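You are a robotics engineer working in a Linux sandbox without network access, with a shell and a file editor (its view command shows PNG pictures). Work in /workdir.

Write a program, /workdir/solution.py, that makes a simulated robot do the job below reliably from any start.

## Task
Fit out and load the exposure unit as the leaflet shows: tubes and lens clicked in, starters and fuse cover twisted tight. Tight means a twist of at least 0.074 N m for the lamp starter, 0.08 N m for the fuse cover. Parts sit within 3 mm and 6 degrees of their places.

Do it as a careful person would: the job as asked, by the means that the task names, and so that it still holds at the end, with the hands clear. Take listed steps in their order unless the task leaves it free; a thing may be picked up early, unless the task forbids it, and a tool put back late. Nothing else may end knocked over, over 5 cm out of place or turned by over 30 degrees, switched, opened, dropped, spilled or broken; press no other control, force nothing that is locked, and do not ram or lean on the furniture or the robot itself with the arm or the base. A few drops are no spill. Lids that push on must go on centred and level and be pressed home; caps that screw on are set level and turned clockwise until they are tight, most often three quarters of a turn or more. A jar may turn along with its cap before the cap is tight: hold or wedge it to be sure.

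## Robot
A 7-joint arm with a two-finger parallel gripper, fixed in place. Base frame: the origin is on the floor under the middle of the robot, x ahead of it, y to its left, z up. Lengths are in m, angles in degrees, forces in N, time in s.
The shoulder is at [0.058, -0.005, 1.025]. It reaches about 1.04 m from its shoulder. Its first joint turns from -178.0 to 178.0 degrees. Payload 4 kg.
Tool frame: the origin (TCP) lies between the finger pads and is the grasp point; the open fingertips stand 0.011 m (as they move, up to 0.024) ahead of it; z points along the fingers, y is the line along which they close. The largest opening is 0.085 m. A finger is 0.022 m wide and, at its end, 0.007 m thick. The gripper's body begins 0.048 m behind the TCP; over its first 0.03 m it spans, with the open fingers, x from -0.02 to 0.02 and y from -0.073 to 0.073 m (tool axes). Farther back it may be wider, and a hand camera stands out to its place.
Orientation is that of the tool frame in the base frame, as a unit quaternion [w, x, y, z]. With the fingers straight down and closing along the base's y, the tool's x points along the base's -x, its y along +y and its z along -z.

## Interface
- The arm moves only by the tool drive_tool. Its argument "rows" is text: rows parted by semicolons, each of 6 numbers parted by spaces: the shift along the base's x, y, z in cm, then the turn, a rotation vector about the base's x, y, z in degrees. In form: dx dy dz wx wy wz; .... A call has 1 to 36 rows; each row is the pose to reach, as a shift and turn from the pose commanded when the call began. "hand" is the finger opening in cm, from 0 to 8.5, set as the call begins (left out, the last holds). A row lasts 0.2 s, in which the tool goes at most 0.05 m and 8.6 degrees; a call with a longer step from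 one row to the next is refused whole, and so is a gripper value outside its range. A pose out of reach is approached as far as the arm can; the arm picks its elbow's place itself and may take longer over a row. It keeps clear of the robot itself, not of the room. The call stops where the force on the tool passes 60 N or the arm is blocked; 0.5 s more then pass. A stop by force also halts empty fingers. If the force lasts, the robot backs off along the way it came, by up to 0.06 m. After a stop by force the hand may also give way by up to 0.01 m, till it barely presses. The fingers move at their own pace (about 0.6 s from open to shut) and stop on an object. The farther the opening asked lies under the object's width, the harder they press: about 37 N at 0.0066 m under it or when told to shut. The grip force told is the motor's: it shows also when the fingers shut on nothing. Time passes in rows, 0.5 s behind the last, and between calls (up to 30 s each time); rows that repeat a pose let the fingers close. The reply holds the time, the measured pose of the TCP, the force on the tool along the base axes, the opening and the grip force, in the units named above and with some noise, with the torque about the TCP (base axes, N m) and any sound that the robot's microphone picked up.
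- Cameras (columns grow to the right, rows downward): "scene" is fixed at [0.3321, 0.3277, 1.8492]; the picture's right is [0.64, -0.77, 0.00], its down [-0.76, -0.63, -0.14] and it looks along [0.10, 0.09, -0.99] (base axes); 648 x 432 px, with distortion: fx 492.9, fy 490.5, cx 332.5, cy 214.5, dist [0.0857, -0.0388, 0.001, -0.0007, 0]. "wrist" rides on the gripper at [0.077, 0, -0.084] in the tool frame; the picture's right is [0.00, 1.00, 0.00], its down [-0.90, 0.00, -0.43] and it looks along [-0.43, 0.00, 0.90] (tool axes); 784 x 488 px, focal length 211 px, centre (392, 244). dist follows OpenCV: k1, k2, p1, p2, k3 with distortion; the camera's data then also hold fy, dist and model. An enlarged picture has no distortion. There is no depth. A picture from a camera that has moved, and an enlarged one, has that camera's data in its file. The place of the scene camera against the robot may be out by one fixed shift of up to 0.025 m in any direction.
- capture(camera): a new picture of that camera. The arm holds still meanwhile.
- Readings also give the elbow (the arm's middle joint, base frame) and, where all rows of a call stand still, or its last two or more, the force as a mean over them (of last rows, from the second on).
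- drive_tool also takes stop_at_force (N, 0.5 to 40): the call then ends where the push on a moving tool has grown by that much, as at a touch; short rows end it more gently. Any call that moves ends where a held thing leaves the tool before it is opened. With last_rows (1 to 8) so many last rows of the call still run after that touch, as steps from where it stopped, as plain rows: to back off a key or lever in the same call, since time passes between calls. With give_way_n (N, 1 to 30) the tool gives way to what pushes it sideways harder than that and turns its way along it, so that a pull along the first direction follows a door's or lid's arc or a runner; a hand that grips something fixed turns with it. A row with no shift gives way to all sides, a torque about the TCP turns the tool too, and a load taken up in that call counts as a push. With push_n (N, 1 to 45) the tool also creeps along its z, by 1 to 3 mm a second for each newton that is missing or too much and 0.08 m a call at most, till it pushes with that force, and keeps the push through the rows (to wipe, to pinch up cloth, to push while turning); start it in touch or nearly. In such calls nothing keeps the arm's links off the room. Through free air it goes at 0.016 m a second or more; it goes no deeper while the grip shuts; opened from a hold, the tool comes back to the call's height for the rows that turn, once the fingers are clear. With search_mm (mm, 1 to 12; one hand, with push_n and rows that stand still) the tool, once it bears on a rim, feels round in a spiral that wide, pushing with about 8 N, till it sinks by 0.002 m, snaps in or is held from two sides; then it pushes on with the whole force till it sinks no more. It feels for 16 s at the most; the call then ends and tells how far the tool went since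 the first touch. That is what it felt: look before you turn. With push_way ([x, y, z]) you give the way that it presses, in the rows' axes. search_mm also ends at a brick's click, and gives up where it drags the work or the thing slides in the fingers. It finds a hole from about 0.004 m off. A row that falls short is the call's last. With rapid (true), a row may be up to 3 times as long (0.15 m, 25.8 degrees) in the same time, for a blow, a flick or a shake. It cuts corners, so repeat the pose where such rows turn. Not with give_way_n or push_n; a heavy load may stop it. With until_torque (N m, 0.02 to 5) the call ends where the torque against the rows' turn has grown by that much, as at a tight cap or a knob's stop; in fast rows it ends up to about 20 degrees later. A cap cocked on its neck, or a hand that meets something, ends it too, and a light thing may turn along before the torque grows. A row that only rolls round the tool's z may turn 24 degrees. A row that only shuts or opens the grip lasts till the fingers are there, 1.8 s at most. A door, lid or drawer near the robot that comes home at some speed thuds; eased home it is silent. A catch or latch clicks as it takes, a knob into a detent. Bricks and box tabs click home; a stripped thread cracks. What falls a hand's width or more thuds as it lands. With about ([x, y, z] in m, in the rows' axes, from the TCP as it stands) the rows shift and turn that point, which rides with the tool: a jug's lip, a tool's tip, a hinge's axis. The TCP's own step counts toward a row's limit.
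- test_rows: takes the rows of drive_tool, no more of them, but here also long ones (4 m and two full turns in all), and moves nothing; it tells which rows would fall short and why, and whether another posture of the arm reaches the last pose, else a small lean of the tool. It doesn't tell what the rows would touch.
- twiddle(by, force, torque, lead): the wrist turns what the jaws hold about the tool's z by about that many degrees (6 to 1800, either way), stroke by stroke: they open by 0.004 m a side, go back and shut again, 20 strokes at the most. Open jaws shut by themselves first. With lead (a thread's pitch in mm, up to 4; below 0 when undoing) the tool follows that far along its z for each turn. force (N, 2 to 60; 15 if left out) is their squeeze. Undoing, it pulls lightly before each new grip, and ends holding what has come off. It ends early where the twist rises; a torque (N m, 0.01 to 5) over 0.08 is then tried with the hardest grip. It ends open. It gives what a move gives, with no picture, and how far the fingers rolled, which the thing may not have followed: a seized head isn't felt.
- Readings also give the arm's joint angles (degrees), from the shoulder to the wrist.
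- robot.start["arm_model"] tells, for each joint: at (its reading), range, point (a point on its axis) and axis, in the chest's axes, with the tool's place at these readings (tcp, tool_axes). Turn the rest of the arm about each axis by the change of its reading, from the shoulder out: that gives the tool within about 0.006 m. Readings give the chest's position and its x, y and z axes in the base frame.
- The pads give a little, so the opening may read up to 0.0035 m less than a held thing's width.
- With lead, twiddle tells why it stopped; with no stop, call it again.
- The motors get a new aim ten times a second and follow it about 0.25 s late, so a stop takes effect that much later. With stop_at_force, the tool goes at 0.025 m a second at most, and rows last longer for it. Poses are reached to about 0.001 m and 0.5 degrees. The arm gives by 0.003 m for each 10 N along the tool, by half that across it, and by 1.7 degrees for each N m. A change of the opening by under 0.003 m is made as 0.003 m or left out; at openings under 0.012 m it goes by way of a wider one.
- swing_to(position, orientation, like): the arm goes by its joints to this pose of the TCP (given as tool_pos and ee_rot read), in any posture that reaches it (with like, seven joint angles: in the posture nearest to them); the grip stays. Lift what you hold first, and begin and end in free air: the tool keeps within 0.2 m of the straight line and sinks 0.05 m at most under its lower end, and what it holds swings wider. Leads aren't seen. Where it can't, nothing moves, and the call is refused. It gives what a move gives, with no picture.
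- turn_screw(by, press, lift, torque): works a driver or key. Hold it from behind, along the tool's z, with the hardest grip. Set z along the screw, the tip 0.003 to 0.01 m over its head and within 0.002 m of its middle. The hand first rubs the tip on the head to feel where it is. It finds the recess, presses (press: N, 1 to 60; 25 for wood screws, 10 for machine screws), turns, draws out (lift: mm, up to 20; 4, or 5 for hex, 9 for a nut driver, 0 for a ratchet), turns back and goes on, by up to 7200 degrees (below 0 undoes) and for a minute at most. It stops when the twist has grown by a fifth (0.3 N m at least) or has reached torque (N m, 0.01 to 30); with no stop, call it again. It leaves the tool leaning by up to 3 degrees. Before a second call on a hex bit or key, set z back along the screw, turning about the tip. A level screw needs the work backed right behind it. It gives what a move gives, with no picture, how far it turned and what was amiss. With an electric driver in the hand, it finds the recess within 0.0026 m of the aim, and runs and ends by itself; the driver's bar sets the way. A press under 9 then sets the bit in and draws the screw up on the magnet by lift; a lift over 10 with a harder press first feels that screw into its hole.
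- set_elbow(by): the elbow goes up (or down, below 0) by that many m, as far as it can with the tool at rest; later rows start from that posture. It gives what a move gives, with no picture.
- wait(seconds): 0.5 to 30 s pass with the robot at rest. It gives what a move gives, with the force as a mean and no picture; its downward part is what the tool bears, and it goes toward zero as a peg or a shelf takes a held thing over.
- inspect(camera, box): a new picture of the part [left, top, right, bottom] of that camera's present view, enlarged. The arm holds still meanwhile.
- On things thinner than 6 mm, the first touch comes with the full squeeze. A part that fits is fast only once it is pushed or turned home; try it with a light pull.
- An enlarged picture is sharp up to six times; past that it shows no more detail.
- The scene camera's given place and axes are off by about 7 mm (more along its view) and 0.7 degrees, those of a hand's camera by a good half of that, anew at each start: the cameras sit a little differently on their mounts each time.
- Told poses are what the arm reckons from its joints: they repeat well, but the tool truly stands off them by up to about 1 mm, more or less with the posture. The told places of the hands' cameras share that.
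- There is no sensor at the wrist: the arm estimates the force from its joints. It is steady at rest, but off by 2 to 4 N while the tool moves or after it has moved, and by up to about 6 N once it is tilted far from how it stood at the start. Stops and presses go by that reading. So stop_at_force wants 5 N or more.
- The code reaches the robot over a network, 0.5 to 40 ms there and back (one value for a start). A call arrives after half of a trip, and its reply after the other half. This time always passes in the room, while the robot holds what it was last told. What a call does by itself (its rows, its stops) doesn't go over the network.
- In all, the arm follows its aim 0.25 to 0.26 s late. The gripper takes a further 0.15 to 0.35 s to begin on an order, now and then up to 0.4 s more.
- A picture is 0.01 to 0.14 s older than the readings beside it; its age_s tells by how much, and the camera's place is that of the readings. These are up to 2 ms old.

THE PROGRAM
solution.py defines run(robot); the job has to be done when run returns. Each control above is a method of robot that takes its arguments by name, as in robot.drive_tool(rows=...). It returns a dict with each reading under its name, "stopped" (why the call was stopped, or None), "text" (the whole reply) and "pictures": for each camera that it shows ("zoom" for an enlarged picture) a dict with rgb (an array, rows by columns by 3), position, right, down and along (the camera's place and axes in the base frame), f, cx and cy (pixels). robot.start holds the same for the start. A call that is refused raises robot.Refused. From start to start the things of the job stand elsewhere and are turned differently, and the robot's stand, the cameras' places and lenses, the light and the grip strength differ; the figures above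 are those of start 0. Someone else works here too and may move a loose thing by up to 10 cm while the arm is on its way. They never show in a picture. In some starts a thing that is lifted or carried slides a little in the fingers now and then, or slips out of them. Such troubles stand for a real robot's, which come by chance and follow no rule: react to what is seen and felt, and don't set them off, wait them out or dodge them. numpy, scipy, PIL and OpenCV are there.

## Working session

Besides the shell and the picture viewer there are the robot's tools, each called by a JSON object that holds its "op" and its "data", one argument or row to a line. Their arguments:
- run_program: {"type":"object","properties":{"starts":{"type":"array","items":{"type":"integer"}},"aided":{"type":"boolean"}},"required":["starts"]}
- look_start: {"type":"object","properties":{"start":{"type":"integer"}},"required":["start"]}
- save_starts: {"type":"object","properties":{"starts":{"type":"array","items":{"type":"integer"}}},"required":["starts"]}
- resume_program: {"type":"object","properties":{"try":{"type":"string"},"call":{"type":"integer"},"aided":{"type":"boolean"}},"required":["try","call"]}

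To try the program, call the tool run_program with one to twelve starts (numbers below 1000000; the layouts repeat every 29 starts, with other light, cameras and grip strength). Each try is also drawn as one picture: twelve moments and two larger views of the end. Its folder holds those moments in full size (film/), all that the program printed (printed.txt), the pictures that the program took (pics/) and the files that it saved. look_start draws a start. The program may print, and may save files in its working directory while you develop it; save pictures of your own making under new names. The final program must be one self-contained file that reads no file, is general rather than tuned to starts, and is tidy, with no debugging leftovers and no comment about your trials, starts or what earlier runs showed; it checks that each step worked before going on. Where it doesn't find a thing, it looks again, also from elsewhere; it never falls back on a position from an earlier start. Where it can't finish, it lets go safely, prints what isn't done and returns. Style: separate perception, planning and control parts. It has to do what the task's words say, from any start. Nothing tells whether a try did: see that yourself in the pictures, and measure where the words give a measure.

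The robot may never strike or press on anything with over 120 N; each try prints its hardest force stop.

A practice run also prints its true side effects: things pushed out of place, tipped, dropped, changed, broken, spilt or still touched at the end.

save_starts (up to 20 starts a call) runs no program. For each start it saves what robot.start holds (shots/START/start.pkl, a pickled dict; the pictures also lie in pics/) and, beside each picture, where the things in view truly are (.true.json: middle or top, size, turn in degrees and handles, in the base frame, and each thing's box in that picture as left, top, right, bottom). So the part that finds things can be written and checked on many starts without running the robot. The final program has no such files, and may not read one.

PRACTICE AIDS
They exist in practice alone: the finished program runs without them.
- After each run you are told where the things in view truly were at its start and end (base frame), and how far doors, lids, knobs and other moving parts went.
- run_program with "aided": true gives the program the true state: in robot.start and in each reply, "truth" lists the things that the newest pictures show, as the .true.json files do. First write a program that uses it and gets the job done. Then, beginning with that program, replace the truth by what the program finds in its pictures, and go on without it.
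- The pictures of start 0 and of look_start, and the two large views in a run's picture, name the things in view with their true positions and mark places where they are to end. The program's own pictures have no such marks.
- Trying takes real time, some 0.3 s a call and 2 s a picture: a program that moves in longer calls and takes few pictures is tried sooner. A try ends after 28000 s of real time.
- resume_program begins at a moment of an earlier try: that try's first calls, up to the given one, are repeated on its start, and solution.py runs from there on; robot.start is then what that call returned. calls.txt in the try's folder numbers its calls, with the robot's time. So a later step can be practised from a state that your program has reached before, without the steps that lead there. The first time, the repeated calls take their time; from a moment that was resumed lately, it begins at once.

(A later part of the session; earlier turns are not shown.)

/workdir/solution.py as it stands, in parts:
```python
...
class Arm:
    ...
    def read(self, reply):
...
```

```bash
cd /workdir; sed -n 1480,1790p solution.py
```

```text
# =====================================================================================

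WORK_AREA = ((-560, 660), (-250, 135))
SURVEYS = [(290, False), (215, False), (250, True), (340, True)]
TOUCH, GRIPPED_PUSH, HARDEST_PUSH = 6, 18, 45


class Failure(Exception):
    """A step could not be done."""


class Setback(Failure):
    """Something did not go as planned; the step can be tried again."""


class Arm:
    """The robot's arm and hand, in mm. aim is the pose last commanded, tool the pose last measured."""

    def __init__(self, robot):
        self.robot, self.clicked = robot, False
        self.read(robot.start)

    def read(self, reply):
        self.tool = shift(np.array(reply['tool_pos']) * 1000)
        self.tool[:3, :3] = Rotation.from_quat(np.roll(reply['ee_rot'], -1)).as_matrix()
        self.aim, self.joints, self.opening = self.tool, np.array(reply['joint angles']), reply['gripper_width'] * 1000
        self.force, self.torque = np.array(reply['wrist_force']), np.array(reply['wrist_torque'])
        self.stopped, self.heard = reply['stopped'], str(reply.get('heard') or '')
        for sound in re.findall('snap|click|pop', self.heard):
            self.clicked = sound != 'pop'

    def follow(self, poses, opening=None, **options):
        """Drives through the poses. Tells whether it came to their end."""
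        if opening is not None:
            options['hand'] = float(np.clip(opening / 10, 0, 8.5))
        for first in range(0, len(poses), 36):
            batch = poses[first:first + 36]
            steps = [step_between(self.aim, pose) * np.repeat([0.1, 1], 3) for pose in batch]
            reply = self.robot.drive_tool(rows='; '.join(' '.join(f'{v:.3f}' for v in step) for step in steps), **options)
            self.read(reply)
            if self.stopped or 'out of reach' in reply['text']:
                return False
            self.aim = batch[-1]
        return True

    def slide(self, goal, pace=10, **options):
        return self.follow(straight(self.aim, goal, pace, 0.8 * min(pace, 10)), **options)

    def set_hand(self, opening):
        self.follow([self.aim], opening)

    def miss(self, goal):
        step = step_between(self.tool, goal)
        return max(length(step[:3]), length(step[3:]) * 1.5)

    def settle_at(self, goal):
        """Takes out what is left of the way to a pose in free air."""
        for _ in range(2):
            if 1.5 < self.miss(goal) < 25:
                self.aim = self.tool
                self.slide(goal)
        return self.miss(goal) < 3

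    def push(self, forces):
        """Presses down with one force after another until something clicks, then lifts off."""
        for force in forces:
            if self.clicked or not self.follow([self.aim] * 8, push_n=force, push_way=[0, 0, -1]):
                break
        self.slide(shift(Z * (25 + max(self.force[2], 0))) @ self.aim)
        self.aim = self.tool

    def swing(self, joints):
        goal = tool_at(joints)
        self.read(self.robot.swing_to(position=(place(goal) / 1000).tolist(), like=joints.tolist(),
                                      orientation=np.roll(Rotation.from_matrix(goal[:3, :3]).as_quat(), 1).tolist()))

    def raise_elbow(self):
        self.read(self.robot.set_elbow(by=0.3))

    def feel(self, goal, force=TOUCH, pace=3):
        """Goes slowly toward a pose until something holds the tool up. Returns how far it still is."""
        way, start = normed(place(goal) - place(self.tool)), self.force
        for _ in range(5):
            before = self.tool
            if self.slide(goal, pace, stop_at_force=force) or (place(self.tool) - place(before)) @ way < 1.5:
                break
            if (place(goal) - place(self.tool)) @ way < 1 or length(self.force - start) > 2 * force:
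                break
        return (place(goal) - place(self.tool)) @ way


class Carrier:
    """Takes the hand, and what it holds, about the bench."""

    def __init__(self, robot):
        self.robot, self.arm, self.world = robot, Arm(robot), None
        self.held = self.grip = None

    def cloud(self, opening=None):
        """Points on the hand and on what it holds."""
        clouds = [hand_cloud(width) for width in {self.arm.opening, opening or self.arm.opening}]
        if self.held:
            clouds += [solid.shell(9) for solid in moved(self.held.kind.shape.solids, inverse(self.grip))]
        return np.vstack(clouds)

    def travel(self, goal, opening=None):
        arm = self.arm
        for again in (False, True):
            is_far = length((place(goal) - place(arm.tool))[:2]) > 50
            obstacles = self.world.obstacles(self.held) + [self.world.canopy] * bool(is_far)
            arm.follow(route(arm.aim, arm.joints[6], goal, self.cloud(opening), obstacles, 28 if self.held else 42), opening)
            stopped = arm.stopped
            self.check_grip()
            if stopped:
                raise Setback(f'the arm was stopped on its way ({stopped})')
            is_wrist_flipped = arm.joints[5] < 0
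            if (again or not is_wrist_flipped) and arm.settle_at(goal):
                return
            if not again:
                self.reset_posture()
        raise Setback('the arm does not get there')

    def rise(self):
        """Lifts the hand high over the bench."""
        self.arm.slide(eased(shift(Z * max(self.world.bench[2, 3] + 290 - self.arm.aim[2, 3], 0)) @ self.arm.aim), 25)

    def reset_posture(self):
        """Lifts the hand and goes by the joints into the posture that the planner reckons with."""
        arm = self.arm
        arm.slide(shift(25 * Z) @ arm.aim @ spin(Z * (arm.joints[6] - np.clip(arm.joints[6], -145, 145))))
        self.rise()
        for joints in way_to_plain_posture(arm.joints):
            with contextlib.suppress(self.robot.Refused):
                arm.swing(joints)

    def check_grip(self):
        if self.held:
            self.held.pose = self.arm.tool @ inverse(self.grip)
            if self.arm.opening < GRIPS[self.held.kind].width - 4.5:
                self.world.forget(self.held)
                self.held = None
                raise Setback('the part has slipped out of the fingers')


class Scout(Carrier):
    """Takes the wrist camera about and keeps what is known of the world up to date."""

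    def __init__(self, robot):
        super().__init__(robot)
        self.wide = View.of(robot.start['pictures']['wrist'])
        self.rig = inverse(self.arm.tool) @ self.wide.camera
        self.mount, self.tint = np.eye(4), np.zeros(3)

    def photograph(self, points):
        """An enlarged wrist picture that takes in the points."""
        self.wide.camera = self.arm.tool @ self.rig @ self.mount
        full = np.array(self.wide.rgb.shape[1::-1])
        pixels = np.clip(self.wide.project(points), 0, full)
        size = full * np.clip((np.ptp(pixels, axis=0) / full).max(), 1 / 6, 0.99)
        corner = np.clip((pixels.min(0) + pixels.max(0) - size) / 2, 0, full - size - 0.01)
        reply = self.robot.inspect(camera='wrist', box=[*corner.tolist(), *(corner + size).tolist()])
        hand = moved(finger_solids(self.arm.opening) + HAND_BODY[:2], self.arm.tool)
        return View.of(reply['pictures']['zoom'], self.mount, [solid.grown(1) for solid in hand], self.tint)

    def look(self, target, eye, points, facing=None):
        """Takes the camera to about an eye point and photographs the points round a target. Returns a list of views."""
        tool = viewpoint(target, eye, self.rig @ self.mount, self.arm.tool, self.world.obstacles() + [self.world.canopy],
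                         self.cloud(85), facing)
        if tool is None:
            return []
        self.travel(tool, 85)
        if abs(self.arm.joints[2]) > 35:
            self.arm.raise_elbow()
        return [self.photograph(points)]

    def find_bench(self):
        """Finds the unit roughly in the scene picture, then makes sure of it with the wrist camera."""
        picture = self.robot.start['pictures']['scene']
        self.arm.raise_elbow()
        for turn in (40, -80, 120):
            bench = rough_bench([View.of(picture)], Z * (SHOULDER[2] - 275), 1000, np.arange(0, 360, 4), 10)
            self.world = World(bench)
            middle, corners = apply(bench, [50, -40, 20]), apply(bench, grid([-330, 430], [-220, 130], [0]))
            views = [view for x in (-60, 160) for view in self.look(middle, apply(bench, [x, -160, 400]), corners)]
            self.world.bench, fit = sight_bench(bench, views) if views else (bench, 0)
            if fit > 0.38:
                return
            self.arm.slide(shift(30 * Z) @ spin(Z * turn, SHOULDER) @ self.arm.aim, 40)
            picture = self.robot.capture(camera='scene')['pictures']['scene']
        raise Setback('the exposure unit was not found')

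    def calibrate(self):
        """Looks at the unit from all round, for its exact pose, the camera's mount and the light's colour."""
        bench, views = self.world.bench, []
        target, corners = apply(bench, [55, 0, PANEL]), apply(bench, grid([-120, 222], [-120, 120], [0, PANEL]))
        outward = heading(target - SHOULDER)
        for side, slope, roll in ((0, 12, -110), (-60, 32, -100), (0, 40, 0), (0, 12, 0), (60, 32, 100), (0, 12, 110)):
            eye = target + 270 * (spin(Z * (outward + side)) @ spin(Y * -slope))[:3, 2]
            views += self.look(target, eye, corners, outward + roll)
        self.world.bench, mount = calibration(bench, views)
        for view in views:
            view.camera = view.camera @ mount
        self.mount, self.tint = self.mount @ mount, tint_of(views, self.world.bench)

    def check_unit(self):
        """Looks at the unit past the empty hand, and follows it if it has been moved. Returns the views."""
        world = self.world
        middle, corners = apply(world.bench, [50, 0, PANEL]), apply(world.bench, grid([-170, 270], [-170, 170], [PANEL]))
        views = [view for x in (-10, 110) for view in self.look(middle, apply(world.bench, [x, -90, 310]), corners)]
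        fits = [track_unit(world.bench, views, world.parts())]
        if views and support(UNIT, fits[0], views, world.parts())[0] < 0.4:
            found = sight_bench(world.bench, views)[0]
            fits.append(track_unit(shift(Z * (world.bench[2, 3] - found[2, 3])) @ found, views, world.parts()))
        world.shift_bench(max(fits, key=lambda fit: support(UNIT, fit, views, world.parts())[0]))
        return views

    def check_stack(self):
        """Looks over what lies on the unit. A part that is out of place, and all on top of it, counts as loose again."""
        world, views, is_sound = self.world, self.check_unit(), True
        if not views:
            raise Setback('the unit cannot be looked at')
        for thing in world.stack():
            blockers = world.blockers(thing)
            thing.pose = refine(thing.kind.shape, thing.pose, views, (2, 2, 0.05, 0.02, 0.02, 1), 3.5, blockers)
            is_there = support(thing.kind.shape, thing.pose, views, blockers)[0] > 0.4
            if not (is_sound and is_there and thing.seat.miss(world.bench, thing.pose) < 1):
                thing.seat, is_sound = None, False

    def scan(self, region, height):
        """Pictures that cover a region of the bench."""
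        bench, views = self.world.bench, []
        half = np.array([0.56, 0.5]) * height
        xs, ys = (spaced(min(low + h, (low + high) / 2), max(high - h, (low + high) / 2), 2 * h + 10)
                  for (low, high), h in zip(region, half * [0.7, 0.65]))
        xs = xs[::-1] if apply(inverse(bench), place(self.arm.tool))[0] > xs.mean() else xs
        for y in ys:
            for x in xs:
                corners = apply(bench, grid(x + half[0] * np.r_[-1, 1], y + half[1] * np.r_[-1, 1], [0, 30]))
                views += self.look(apply(bench, [x, y, 0]), apply(bench, [x, y - 40, height]), corners, heading(bench[:3, 1]))
            xs = xs[::-1]
        return views

    def survey(self, region, height, anywhere):
        """Looks over a region and renews what is known of the loose parts in it."""
        world, views = self.world, self.scan(region, height)
        for thing in world.loose():
            near = best_views(views, place(thing.pose), world.blockers(thing))
            if near and inside(region, world.local(place(thing.pose))):
                thing.pose, thing.score = pin_down(thing.kind, world.bench, thing.pose, near, world.blockers(thing))
                if thing.score < SURE:
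                    world.forget(thing)
        for kind in KINDS:
            if world.missing(kind):
                world.things += detect(kind, world.missing(kind), world.bench, views, world.fixtures,
                                       world.things + world.phantoms(kind), region, anywhere)

    def survey_round(self, point):
        region = [(max(at - 170, low), min(at + 170, high)) for at, (low, high) in zip(self.world.local(point), WORK_AREA)]
        self.survey(region, 290, True)

    def take_stock(self):
        """Looks over the whole bench, and again from other heights while parts are missing."""
        for height, anywhere in SURVEYS[:3]:
            if any(map(self.world.missing, KINDS)):
                self.survey(WORK_AREA, height, anywhere)

    def search(self, kind):
        """Looks for a part where one was last seen, then everywhere, from one height after another."""
        world = self.world
        for point in [place(thing.pose) for thing in world.forgotten if thing.kind is kind][-1:]:
            self.survey_round(point)
        for height, anywhere in SURVEYS:
            if not world.loose(kind):
                self.survey(WORK_AREA, height, anywhere)

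    def examine(self, thing):
        """Looks closely at a thing from three sides and corrects its pose."""
        world, kind, centre = self.world, thing.kind, place(thing.pose)
        distance, size, views = 175 + kind.shape.radius, kind.shape.radius + 25, []
        for side in (0, 120, -120):
            eye = centre + distance * (spin(Z * (heading(centre - SHOULDER) + side)) @ spin(Y * -24))[:3, 2]
            views += self.look(centre, eye, ball(centre, size), heading(centre - SHOULDER))
        region = [(at - size, at + size) for at in world.local(centre)[:2]]
        found = detect(kind, 1, world.bench, views, world.fixtures, world.others(thing), region, True)
        found.append(Thing(kind, *pin_down(kind, world.bench, thing.pose, views, world.blockers(thing))))
        best = max(found, key=lambda each: each.score)
        if best.score < LIKELY + 0.05:
            world.forget(thing, doubted=True)
            raise Setback(f'the {kind.name} is not where it was seen')
        thing.pose, thing.score = best.pose, best.score


class Fitter(Scout):
    """Picks up the parts and fits them."""

    def __init__(self, robot):
        super().__init__(robot)
        self.last_pick = self.taken_from = None

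    def pick(self, move):
        arm, thing, width = self.arm, move.thing, GRIPS[move.thing.kind].width
        tool = self.last_pick = move.start @ move.grip
        self.travel(tool @ shift(-STAND_OFF * Z), widest_opening(tool, width, self.world.obstacles(thing)))
        view = self.photograph(outline_of(thing.kind, thing.pose, 12))
        pose, score = follow_up(thing.kind, thing.pose, view, self.world.blockers(thing))
        if score < LIKELY:
            raise Setback(f'the {thing.kind.name} has moved')
        tool, thing.pose = pose @ inverse(thing.pose) @ tool, pose
        arm.slide(tool @ shift(-(STAND_OFF - 8) * Z))
        if arm.feel(tool) > 2.5:
            raise Setback(f'something is in the way to the {thing.kind.name}')
```

```bash
cd /workdir; sed -n 1790,2080p solution.py
```

```text
            raise Setback(f'something is in the way to the {thing.kind.name}')
        arm.set_hand(0)
        if abs(arm.opening - width) > 3.5:
            raise Setback(f'the fingers did not close on the {thing.kind.name}')
        self.held, self.taken_from = thing, thing.pose
        self.grip = move.grip @ shift(place(inverse(tool) @ arm.tool) * [1, 0, 1])
        self.check_grip()

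    def line_up(self, move, is_near):
        """Measures how the part sits in the fingers and where it has to go. Returns the part's goal."""
        world, thing = self.world, self.held
        points = [outline_of(thing.kind, pose, 14) for pose in (thing.pose, move.goal)]
        shows_unit = move.seat and not is_near and not move.seat.is_stacked
        if shows_unit:
            points.append(apply(world.bench, grid([-110, 210], [-110, 110], [PANEL])))
        elif move.seat and thing.kind is RING:
            points.append(apply(world.bench, grid([-70, 70], [-70, 70], [PANEL + 34])))
        view = self.photograph(np.vstack(points))
        pose, score = in_hand(thing.kind, thing.pose, self.arm.tool, view, world.blockers(thing))
        if score > LIKELY + 0.05:
            thing.pose, self.grip = pose, inverse(pose) @ self.arm.tool
        elif is_near and move.seat:
            raise Setback(f'the {thing.kind.name} sits askew in the fingers')
        if shows_unit:
            world.shift_bench(track_unit(world.bench, [view], world.parts()))
        target = seat_seen(move.seat, world, [view]) if move.seat else move.goal
        return nearest_likeness(thing.kind, target, thing.pose)

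    def bring(self, move):
        """Carries the part to just over its goal. Returns the tool's pose for the part at the goal."""
        for _ in range(3):
            depth, goal = move.seat.depth if move.seat else 0, move.goal
            for is_near in (False, True):
                self.travel(shift(Z * (depth + HOVER + (0 if is_near else 25))) @ goal @ self.grip)
                goal = self.line_up(move, is_near)
                planned = self.arm.tool @ inverse(move.grip)
                if length(step_between(planned, nearest_likeness(self.held.kind, self.held.pose, planned))) > 6:
                    break
            else:
                self.arm.slide(shift(Z * (depth + 4)) @ goal @ self.grip, 5)
                return goal @ self.grip
            move = Planner(self.world, self.held, self.grip).move_to(goal, move.seat)
            if move is None:
                break
        raise Setback(f'the {self.held.kind.name} has slid in the fingers')

    def insert(self, seat, tool):
        """Lowers the part into its seat, feeling round for it if it catches on the rim."""
        arm, tool = self.arm, shift(Z * seat.slack) @ tool
        beyond = 0 if seat.slack else 10 if seat.kind.square else 5
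        left = arm.feel(shift(-Z * beyond) @ tool, pace=1.3 if seat.is_stacked else 3) - beyond
        if left > seat.stroke + 3 and not (seat.kind.square or arm.clicked):
            arm.follow([arm.aim], push_n=8, push_way=[0, 0, -1], search_mm=3)
            tool = shift((place(arm.tool) - place(tool)) * [1, 1, 0]) @ tool
            left = arm.feel(shift(-Z * beyond) @ tool) - beyond
        self.check_grip()
        if left > (15 if seat.kind.square else seat.stroke + 3) and not arm.clicked:
            raise Setback(f'the {seat.kind.name} does not go in')

    def press_gripped(self, seat):
        """Presses harder and harder, yielding to sideways forces, until the part clicks or would slide in the fingers."""
        arm, start, unloaded = self.arm, self.arm.tool, self.arm.force
        for _ in range(10):
            if arm.clicked or arm.force[2] > GRIPPED_PUSH or start[2, 3] - arm.tool[2, 3] > seat.stroke + 2:
                break
            arm.slide(shift((arm.force - unloaded) * [0.3, 0.3, 0] - 2.5 * Z) @ arm.aim, 1.5)
        arm.slide(arm.tool, 5)

    def touch(self, thing, tool):
        """Sets the shut finger tips on top of a part."""
        self.travel(shift(Z * 20) @ tool, 0)
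        if abs(self.arm.feel(shift(-4 * Z) @ tool) - 4) > 3.5:
            raise Setback(f'the {thing.kind.name} is not under the fingers')

    def press_down(self, thing):
        """Presses a part that rests on its seat with the shut finger tips, until it clicks or can take no more."""
        tool = Planner(self.world, thing).pressing()
        if tool is None:
            raise Setback(f'there is no way to press the {thing.kind.name}')
        self.touch(thing, tool)
        self.arm.push([25, 32, 39, HARDEST_PUSH, HARDEST_PUSH])
        self.arm.set_hand(60)

    def tighten(self, seat):
        """Turns the part clockwise, stroke by stroke, until the fingers slip round it. Tells whether they do."""
        arm, width, turned = self.arm, GRIPS[seat.kind].width, 0
        obstacles, centre = self.world.obstacles(self.held), place(self.held.pose)
        for _ in range(20):
            wanted = max(seat.turn - turned, 0) + 60
            ahead, back = twist_range(arm.aim, centre, width, obstacles)
            if ahead < min(wanted, ahead + back - 20):
                back = min(back, wanted - ahead + 10)
                arm.set_hand(width + 8)
                arm.follow(twist(arm.aim, centre, -back, 0))
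                ahead += back
            arm.set_hand(0)
            self.check_grip()
            stroke, torques = min(ahead, wanted), []
            turned += stroke
            poses = twist(arm.aim, centre, stroke, seat.pitch * (turned < seat.turn + 90))
            for batch in [poses[:-3]] + [[pose] for pose in poses[-3:]] if turned > seat.turn else [poses]:
                if not arm.follow(batch):
                    return False
                torques.append(arm.torque[2])
            arm.set_hand(width + 8)
            if turned > seat.turn + 20 and np.mean(torques) - arm.torque[2] > seat.torque:
                return True
            if turned > seat.turn + 400:
                break
        return False

    def release(self):
        arm = self.arm
        width = GRIPS[self.held.kind].width if self.held else arm.opening
        if self.held:
            self.held.pose, self.held = arm.tool @ inverse(self.grip), None
        arm.set_hand(max(arm.opening, width + 9))
        arm.slide(eased(arm.aim @ shift(-STAND_OFF * Z)))

    def confirm(self, thing, seat):
        """Tells whether the part that was let go is seen in its seat; in doubt it takes a closer look."""
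        view = self.photograph(outline_of(thing.kind, thing.pose, 14))
        pose, score = follow_up(thing.kind, nearest_likeness(thing.kind, self.world.bench @ seat.pose, thing.pose), view,
                                self.world.blockers(thing))
        if score > SURE - 0.05 and seat.miss(self.world.bench, pose) < 0.8:
            thing.pose = pose
        else:
            self.examine(thing)
        return seat.miss(self.world.bench, thing.pose) < 1

    def choose(self, seat):
        """The part to take for a seat: one that is already there, else the handiest."""
        if not self.world.loose(seat.kind):
            self.search(seat.kind)
        things = self.world.loose(seat.kind)
        if not things:
            raise Failure(f'no {seat.kind.name} was found')
        nearest = min(things, key=lambda thing: seat.miss(self.world.bench, thing.pose))
        move = cheapest(Planner(self.world, thing).toward(seat) for thing in things)
        return move.thing if move and seat.miss(self.world.bench, nearest.pose) > 8 else nearest

    def stage(self, move):
        """Sets a part down on a free spot."""
        self.pick(move)
        self.arm.feel(shift(-3 * Z) @ self.bring(move))
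        self.release()

    def roll(self, thing, tool, stroke):
        """Rolls a lying part along under the finger tips."""
        arm = self.arm
        self.touch(thing, tool)
        arm.slide(shift(stroke - 1.5 * Z) @ arm.aim, 1.5)
        arm.slide(shift(Z * 25) @ arm.aim, 3)
        thing.pose = shift(stroke / 2) @ thing.pose

    def make_room(self, thing, seat):
        """Rolls a part out of a nook, or takes away the neighbour that hems it in."""
        planner = Planner(self.world, thing)
        other = planner.hindrance(seat)
        if other:
            self.examine(other)
            move = Planner(self.world, other).aside(90)
            if move:
                return self.stage(move)
        roll = planner.way_out(seat)
        rolling = roll is not None and planner.rolling(roll)
        if not rolling:
            raise Setback(f'there is no way to take the {thing.kind.name}')
        self.roll(thing, *rolling)

    def fit(self, move):
        """Puts a part into its seat and makes it fast. One that twice takes the hardest press in silence is home already."""
        arm, thing, seat = self.arm, move.thing, move.seat
        arm.clicked = False
        if seat.torque and seat.holds(self.world.bench, thing.pose):
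            move.start = nearest_likeness(thing.kind, thing.pose, move.goal)
            self.pick(move)
        else:
            self.pick(move)
            self.insert(seat, self.bring(move))
        if seat.clicks:
            self.press_gripped(seat)
        is_fast = self.tighten(seat) if seat.torque else True
        self.release()
        if seat.clicks and not arm.clicked:
            self.examine(thing)
            if seat.holds(self.world.bench, thing.pose):
                self.press_down(thing)
                thing.hard_presses += 1
            is_fast = arm.clicked or thing.hard_presses > 1
        if is_fast and self.confirm(thing, seat):
            thing.seat = seat

    def handle(self, thing, seat):
        """Makes one move with a part: into its seat or to where it can be gripped better."""
        load = self.world.load_on(thing)
        self.examine(load or thing)
        move = Planner(self.world, load).aside() if load else Planner(self.world, thing).toward(seat)
        if move is None:
            self.make_room(thing, seat)
        elif move.seat is None:
            self.stage(move)
        else:
            self.fit(move)

    def let_go(self):
        """Puts down what the hand holds, on a free spot or back where it was if it can, and gets clear."""
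        arm = self.arm
        if self.held:
            arm.feel(shift(30 * Z) @ arm.aim, 10)
            planner = Planner(self.world, self.held, self.grip)
            moves = [planner.aside(), planner.move_to(self.taken_from)]
            move = next(filter(None, moves[::-1] if self.held.kind.square else moves), None)
            if move:
                self.travel(shift(Z * 30) @ move.goal @ self.grip)
            arm.feel(shift(-Z * (45 if move else 250)) @ arm.aim)
        if self.held or arm.tool[2, 3] < self.world.bench[2, 3] + 130:
            self.release()

    def recover(self):
        """Empties the hand and looks at the unit and at the place of the trouble."""
        trouble = place(self.arm.tool)
        self.let_go()
        self.check_unit()
        self.survey_round(trouble)

    def fill(self, seat):
        """Tries until a part is fitted in the seat."""
        thing, trouble, troubled = None, Setback(f'the {seat.kind.name} does not stay in its place'), False
        for _ in range(14):
            try:
                self.last_pick = None
                if troubled:
                    self.recover()
                troubled = False
                thing = thing if thing in self.world.things else self.choose(seat)
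                self.handle(thing, seat)
                if thing.seat:
                    return
            except (Setback, self.robot.Refused) as setback:
                trouble, troubled = setback, True
                self.world.failed_picks += [self.last_pick] * (self.last_pick is not None)
        raise trouble

    def next_seat(self):
        """The first seat that is empty, or None."""
        if all(seat.is_stacked for seat in self.world.empty_seats()):
            self.check_stack()
        return next(iter(self.world.empty_seats()), None)

    def fill_all(self):
        for step in (self.find_bench, self.calibrate, self.take_stock):
            self.persist(step)
        for _ in range(len(SEATS) + 12):
            seat = self.persist(self.next_seat)
            if seat is None:
                return
            self.fill(seat)
        raise Failure('the stack on the unit keeps shifting')

    def persist(self, step):
        """Does a step, and up to twice more if it meets with a setback."""
        for _ in range(2):
            with contextlib.suppress(Setback, self.robot.Refused):
                return step()
        return step()

    def withdraw(self):
        """Empties the hand and lifts it clear of the work."""
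        for _ in range(3):
            if self.held:
                with contextlib.suppress(Setback, self.robot.Refused):
                    self.let_go()
        if self.world:
            self.rise()


def run(robot):
    fitter = Fitter(robot)
    try:
        fitter.fill_all()
    except (Failure, robot.Refused) as trouble:
        empty = fitter.world.empty_seats() if fitter.world else SEATS
        print(f'Stopped: {trouble}. Not fitted:', ', '.join(seat.kind.name for seat in empty) or 'nothing')
    finally:
        fitter.withdraw()
```

```bash
cd /workdir; python - <<'E'
import ast,re,collections
src=open('solution.py').read()
t=ast.parse(src)
names=collections.Counter(re.findall(r'[A-Za-z_][A-Za-z_0-9]*',src))
defs=set()
for n in ast.walk(t):
    if isinstance(n,(ast.FunctionDef,ast.ClassDef)): defs.add(n.name)
    if isinstance(n,ast.Name) and isinstance(n.ctx,ast.Store): defs.add(n.id)
    if isinstance(n,ast.Attribute) and isinstance(n.ctx,ast.Store): defs.add(n.attr)
    if isinstance(n,ast.arg): defs.add(n.arg)
print([d for d in defs if names[d]<2])
# attrs stored never loaded
st={n.attr for n in ast.walk(t) if isinstance(n,ast.Attribute) and isinstance(n.ctx,ast.Store)}
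ld={n.attr for n in ast.walk(t) if isinstance(n,ast.Attribute) and isinstance(n.ctx,ast.Load)}
print('attrs',st-ld)
for f in ast.walk(t):
    if isinstance(f,ast.FunctionDef):
        s={n.id for n in ast.walk(f) if isinstance(n,ast.Name) and isinstance(n.ctx,ast.Store)}|{a.arg for a in f.args.args}
        l={n.id for n in ast.walk(f) if isinstance(n,ast.Name) and isinstance(n.ctx,ast.Load)}
        if s-l-{'_','self'}: print(f.name,s-l)
for i,l in enumerate(src.split('\n'),1):
    if len(l)>120: print(i,len(l),l[:60])
E
python -m pyflakes solution.py 2>&1 | head; grep -n "DBG" src/*.py | cut -c1-170; cat dev/build.py; cat dev/dbg.py
```

```text
['twisted_by', 'run']
attrs {'view'}
241 121         self.patches = patches[np.random.default_rng(0).choi
436 127                    link((s * (half + 26), lead - 38), (s * (
478 124         rgb = cv2.warpAffine(source, np.c_[np.eye(2) * zoom,
713 121     """For each point, how much of the kind's key paints sho
838 124     """Fits a part between the fingers, where it may sag, sl
848 121         steps = np.array([step + np.r_[slide, 0, 0, 0] for s
897 125         fits = [pin_down(kind, bench, pose, near, blockers) 
944 129     fits = [locate_unit(rough_bench(views, place(bench) + Z 
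970 121         self.depth, self.stroke, self.torque, self.turn, sel
1052 121         return sum((length(tools[..., :3, 3] - place(failed)
1130 128         wide, thick = np.interp(back, [38, 49], [11, 19.5]),
1163 124             flat[batch] += np.where(room.min(1) < 0.8, np.in
1258 121         costs = awkwardness(self.cloud, tools, self.obstacle
1280 131         spots = apply(world.bench, grid(*(spaced(low + size 
1306 124                     move.cost += min(awkwardness(self.cloud,
1341 127                     and gap(apply(shift(way * (distance + 8)
1349 127         """The best pose for the shut finger tips to bear on
1357 121         """Where the shut fingers bear on top of the lying t
1518 122             reply = self.robot.drive_tool(rows='; '.join(' '
1590 125             arm.follow(route(arm.aim, arm.joints[6], goal, s
1646 121         tool = viewpoint(target, eye, self.rig @ self.mount,
1687 121         middle, corners = apply(world.bench, [50, 0, PANEL])
1697 121         """Looks over what lies on the unit. A part that is 
1718 126                 views += self.look(apply(bench, [x, y, 0]), 
1737 123         region = [(max(at - 170, low), min(at + 170, high)) 
1850 122         """Presses harder and harder, yielding to sideways f
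1912 121         pose, score = follow_up(thing.kind, nearest_likeness
1961 125         """Puts a part into its seat and makes it fast. One 
python3.13: No module named pyflakes
src/c_perception.py:344:    DEBUG(kind,seed,ranked[:3]) #DBG
src/c_perception.py:455:        DEBUG(kind,seed,[f[::-1] for f in fits]) #DBG
src/e_control.py:35:        LOG(self, reply) #DBG
src/e_control.py:74:        NOTE('pressed', self.clicked, self.force) #DBG
src/e_control.py:141:        NOTE('posture reset', arm.joints) #DBG
src/e_control.py:170:        SHOT(self, reply) #DBG
src/e_control.py:194:            NOTE('bench', self.world.bench, fit) #DBG
src/e_control.py:213:        NOTE('calibrated', self.world.bench, step_between(np.eye(4), mount), [support(UNIT, self.world.bench, [view])[0] for view in views]) #DBG
src/e_control.py:224:        old = world.bench #DBG
src/e_control.py:226:        NOTE('unit checked', step_between(old, world.bench)[[0, 1, 5]], support(UNIT, world.bench, views, world.parts())[0], len(fits)) #DBG
src/e_control.py:238:            NOTE('stack', Thing(thing.kind, thing.pose, support(thing.kind.shape, thing.pose, views, blockers)[0]), thing.seat.miss(world.bench, thin
src/e_control.py:269:        NOTE('survey', self) #DBG
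src/e_control.py:301:        NOTE('examined', thing, found) #DBG
src/f_handling.py:16:        NOTE('stand-off', step_between(thing.pose, pose), score) #DBG
src/f_handling.py:41:        NOTE('in hand', step_between(inverse(self.grip), inverse(self.arm.tool) @ pose), score, Thing(thing.kind, pose)) #DBG
src/f_handling.py:47:            old = world.bench #DBG
src/f_handling.py:49:            NOTE('unit', step_between(old, world.bench)[[0, 1, 5]], support(UNIT, world.bench, [view], world.parts())[0]) #DBG
src/f_handling.py:51:        NOTE('seat', step_between(move.goal, target)[:3]) #DBG
src/f_handling.py:77:        NOTE('felt', left, step_between(tool, arm.tool)) #DBG
src/f_handling.py:82:            NOTE('searched', left) #DBG
src/f_handling.py:133:            NOTE('turned', turned, ahead, back, np.array(torques), np.mean(torques) - arm.torque[2]) #DBG
src/f_handling.py:153:        NOTE('confirm', Thing(thing.kind, pose, score), seat.miss(self.world.bench, pose)) #DBG
src/f_handling.py:192:            NOTE('clearing', move) #DBG
src/f_handling.py:197:        NOTE('rolling', roll, rolling and rolling[1]) #DBG
src/f_handling.py:230:        NOTE(move) #DBG
src/f_handling.py:273:                NOTE('SETBACK', setback) #DBG
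src/f_handling.py:291:            NOTE('SEAT', seat.kind.name, SEATS.index(seat)) #DBG
src/f_handling.py:314:    _S['w'] = fitter #DBG
"""build.py [final | experiment.py]"""
import sys,glob
src=''.join(open(f).read() for f in sorted(glob.glob('/workdir/src/*.py')))
if sys.argv[1:]==['final']: src=''.join(l for l in src.splitlines(True) if '#DBG' not in l)
else:
    src+=open('/workdir/dev/dbg.py').read()
    for f in sys.argv[1:]: src+='\n'+open(f).read()
compile(src,'solution.py','exec'); open('/workdir/solution.py','w').write(src)


import json as _json, time as _time, pickle as _pickle, traceback as _tb
np.set_printoptions(precision=2,suppress=True,linewidth=200,legacy='1.25')
_S=dict(call=0,pic=0,truth=None,shots=[],w=None,log=[],setbacks=[],t=0)
_KN={'lamp tube':TUBE,'lamp starter':STARTER,'cartridge fuse':FUSE,'pilot lens':LENS,'fuse cover':COVER,'glass top':GLASS,'coated screen':SCREEN,'pressure pad':PAD,'ring weight':RING}
def DEBUG(*a): pass
def _p(*a):
    if 'f' not in _S: _S['f']=open('log.txt','w',buffering=1)
    print(*a,file=_S['f'])
def _b(T):
    w=_S['w']
    return T if w is None or w.world is None else inverse(w.world.bench)@T
def LOG(arm,reply):
    _S['call']+=1; _S['t']=reply['t']
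    extra=[l for l in reply['text'].split('\n') if l.split(':')[0] not in ('t','tool_pos','ee_rot','wrist_force','wrist_torque','gripper_width','gripper_force','joint angles','elbow','chest position','chest axes',"joints allow a turn about the tool's z of",'mean force','stops so far')]
    _p('      #%d t%.0f'%(_S['call']-1,reply['t']),place(_b(arm.tool)).round(1),'F',arm.force.round(1),'T',arm.torque.round(3).tolist(),'w%.1f g%.0f'%(arm.opening,reply['gripper_force']),np.round(reply['joint angles']).astype(int),*extra)
def SHOT(w,reply):
    _S['call']+=1; _S['pic']+=1; _S['truth']=reply.get('truth'); _S['w']=w
    _p('      #%d pic %d'%(_S['call']-1,_S['pic']-1))
    _S['shots'].append(dict(call=_S['call']-1,tool=w.arm.tool,opening=w.arm.opening,mount=w.mount,tint=w.tint,bench=w.world and w.world.bench,truth=_S['truth'],
        things=[(t.kind.name,t.pose,bool(t.seat),t is w.held) for t in (w.world.things if w.world else [])],grip=w.grip))
def DUMP(): _pickle.dump(_S['shots'],open('shots.pkl','wb'))
def TRUE(kind,pose,truth=None):
    l=[t for t in (truth or _S['truth'] or []) if _KN.get(t['name']) is kind]
    if not l: return ''
    t=min(l,key=lambda t:length(np.array(t['centre'])*1000-place(pose))); B=_S['w'].world.bench
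    return 'err %s true tilt %s yaw %.0f'%(((place(pose)-np.array(t['centre'])*1000)@B[:3,:3]).round(1),t['tilt'],wrapped(t['yaw']-heading(B[:3,0])))
def _fmt(a):
    if isinstance(a,Thing):
        T=_b(a.pose); return '<%s %s ax %s s%.2f %s>'%(a.kind.name.split()[-1],place(T).round(1),T[:3,2].round(2) if not a.kind.square else '%.1f/%.1f'%(angle(T[:3,2],Z),wrapped(heading(T[:3,0]),90)),a.score,TRUE(a.kind,a.pose))
    if isinstance(a,Move):
        return 'move %s cost %.1f tilt %d->%d goal %s %s grip %s q7 %d->%d'%(a.thing.kind.name,a.cost,tilt(a.start@a.grip),tilt(a.goal@a.grip),place(_b(a.goal)).round(),'seat' if a.seat else 'stage',place(a.grip).round(1),posture(a.start@a.grip)[1][6],posture(a.goal@a.grip)[1][6])
    if isinstance(a,Scout):
        tr=[t for s in _S['shots'][::-1][:14] for t in s['truth'] or []]; old=_S['truth']; _S['truth']=tr
        r=''.join('\n   '+_fmt(t) for t in a.world.things if not t.seat); _S['truth']=old; return r
    if isinstance(a,np.ndarray) and a.shape==(4,4): return '%s yaw %.2f'%(place(a).round(1),heading(a[:3,0]))
    if isinstance(a,list) and a and isinstance(a[0],float): return str(np.array(a))
    if isinstance(a,list): return ' '.join(map(_fmt,a))
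    if isinstance(a,float): return '%.2f'%a
    return str(a)
def NOTE(*a):
    if a[0]=='SETBACK': _S['setbacks'].append('#%d %s'%(_S['call'],a[1]))
    _p('*','[%.0f]'%_time.process_time(),*map(_fmt,a))
_run=run
def run(robot):
    try: (globals().get('experiment') or _run)(robot)
    except Exception: _p(_tb.format_exc()); print(_tb.format_exc()[-500:])
    finally:
        DUMP(); w=_S["w"]
        if w is None: return
        print('fitted',sum(bool(t.seat) for t in w.world.things),'calls',_S['call'],'pics',_S['pic'],'cpu %.0f'%_time.process_time(),'|','; '.join(_S['setbacks'])[:600])
```

```bash
cd /workdir; cp -r src tmp/src_before_tidy; cat tmp/ed.py; awk 'length>120 && !/#DBG/ {print FILENAME":"FNR": "$0}' src/*.py; grep -n "heard" src/*.py dev/dbg.py
```

```text
def sub(path,*pairs):
    s=open('/workdir/'+path).read()
    for a,b in zip(pairs[::2],pairs[1::2]):
        assert s.count(a)==1,(s.count(a),a)
        s=s.replace(a,b)
    open('/workdir/'+path,'w').write(s)
def between(path,a,b,new):
    """replace from the start of a up to (not including) b; b=None: to the end"""
    s=open('/workdir/'+path).read(); assert s.count(a)==1,(s.count(a),a); i=s.index(a); j=len(s) if b is None else s.index(b,i+1)
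    open('/workdir/'+path,'w').write(s[:i]+new+s[j:])
src/a_geometry.py:241:         self.patches = patches[np.random.default_rng(0).choice(len(patches), 500, p=patches[:, 6] / patches[:, 6].sum())]
src/b_models.py:168:                    link((s * (half + 26), lead - 38), (s * (61 - (85 - opening) * 0.1), -87 + (85 - opening) * 0.26), 13.5, 6)]
src/c_perception.py:34:         rgb = cv2.warpAffine(source, np.c_[np.eye(2) * zoom, -corner], (2 * half + 1,) * 2, borderMode=cv2.BORDER_REPLICATE)
src/c_perception.py:269:     """For each point, how much of the kind's key paints shows there, leaving out known things up to so far beyond it."""
src/c_perception.py:395:     """Fits a part between the fingers, where it may sag, slide down, swing or be squashed. Returns its pose and a score."""
src/c_perception.py:405:         steps = np.array([step + np.r_[slide, 0, 0, 0] for step in steps for slide in (slides if has_slid else [0 * Z])])
src/c_perception.py:454:         fits = [pin_down(kind, bench, pose, near, blockers) for pose in guesses(kind, bench, seed, near, blockers, anywhere)]
src/c_perception.py:502:     fits = [locate_unit(rough_bench(views, place(bench) + Z * rise, 120, headings, 5), views, 12) for rise in range(-48, 49, 16)]
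src/d_planning.py:24:         self.depth, self.stroke, self.torque, self.turn, self.slack, self.play = depth, stroke, torque, turn, slack, play
src/d_planning.py:106:         return sum((length(tools[..., :3, 3] - place(failed)) < 8) & ((tools * failed)[..., :3, :3].sum((-1, -2)) > 2.85)
src/d_planning.py:184:         wide, thick = np.interp(back, [38, 49], [11, 19.5]), np.interp(back, [0, 7, 49, 78], [7, 12, 31, 31 + (85 - width) / 5])
src/d_planning.py:217:             flat[batch] += np.where(room.min(1) < 0.8, np.inf, (points is cloud) * (2 / np.maximum(room, 0.8) - 0.2).sum(1))
src/d_planning.py:312:         costs = awkwardness(self.cloud, tools, self.obstacles, 62) + grips.costs[:, None] + 1.5 * world.reluctance(tools)
src/d_planning.py:334:         spots = apply(world.bench, grid(*(spaced(low + size + 20, high - size - 20, 12) for low, high in (BOARD_X, BOARD_Y)), [0]))
src/d_planning.py:360:                     move.cost += min(awkwardness(self.cloud, pose @ reaching, self.world.uprights(self.thing), 62).min(), 6)
src/d_planning.py:395:                     and gap(apply(shift(way * (distance + 8) - Z * self.kind.radius) @ pose, [[0, 0, 0]]), self.obstacles) < 2]
src/d_planning.py:403:         """The best pose for the shut finger tips to bear on a spot, leaning about one of the ways, and to move on; or None."""
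src/d_planning.py:411:         """Where the shut fingers bear on top of the lying thing and how they then move, to roll it that way; or None."""
src/e_control.py:44:             reply = self.robot.drive_tool(rows='; '.join(' '.join(f'{v:.3f}' for v in step) for step in steps), **options)
src/e_control.py:117:             arm.follow(route(arm.aim, arm.joints[6], goal, self.cloud(opening), obstacles, 28 if self.held else 42), opening)
src/e_control.py:175:         tool = viewpoint(target, eye, self.rig @ self.mount, self.arm.tool, self.world.obstacles() + [self.world.canopy],
src/e_control.py:218:         middle, corners = apply(world.bench, [50, 0, PANEL]), apply(world.bench, grid([-170, 270], [-170, 170], [PANEL]))
src/e_control.py:230:         """Looks over what lies on the unit. A part that is out of place, and all on top of it, counts as loose again."""
src/e_control.py:252:                 views += self.look(apply(bench, [x, y, 0]), apply(bench, [x, y - 40, height]), corners, heading(bench[:3, 1]))
src/e_control.py:272:         region = [(max(at - 170, low), min(at + 170, high)) for at, (low, high) in zip(self.world.local(point), WORK_AREA)]
src/f_handling.py:88:         """Presses harder and harder, yielding to sideways forces, until the part clicks or would slide in the fingers."""
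src/f_handling.py:151:         pose, score = follow_up(thing.kind, nearest_likeness(thing.kind, self.world.bench @ seat.pose, thing.pose), view,
src/f_handling.py:203:         """Puts a part into its seat and makes it fast. One that twice takes the hardest press in silence is home already."""
src/e_control.py:32:        self.stopped, self.heard = reply['stopped'], str(reply.get('heard') or '')
src/e_control.py:33:        for sound in re.findall('snap|click|pop', self.heard):
```

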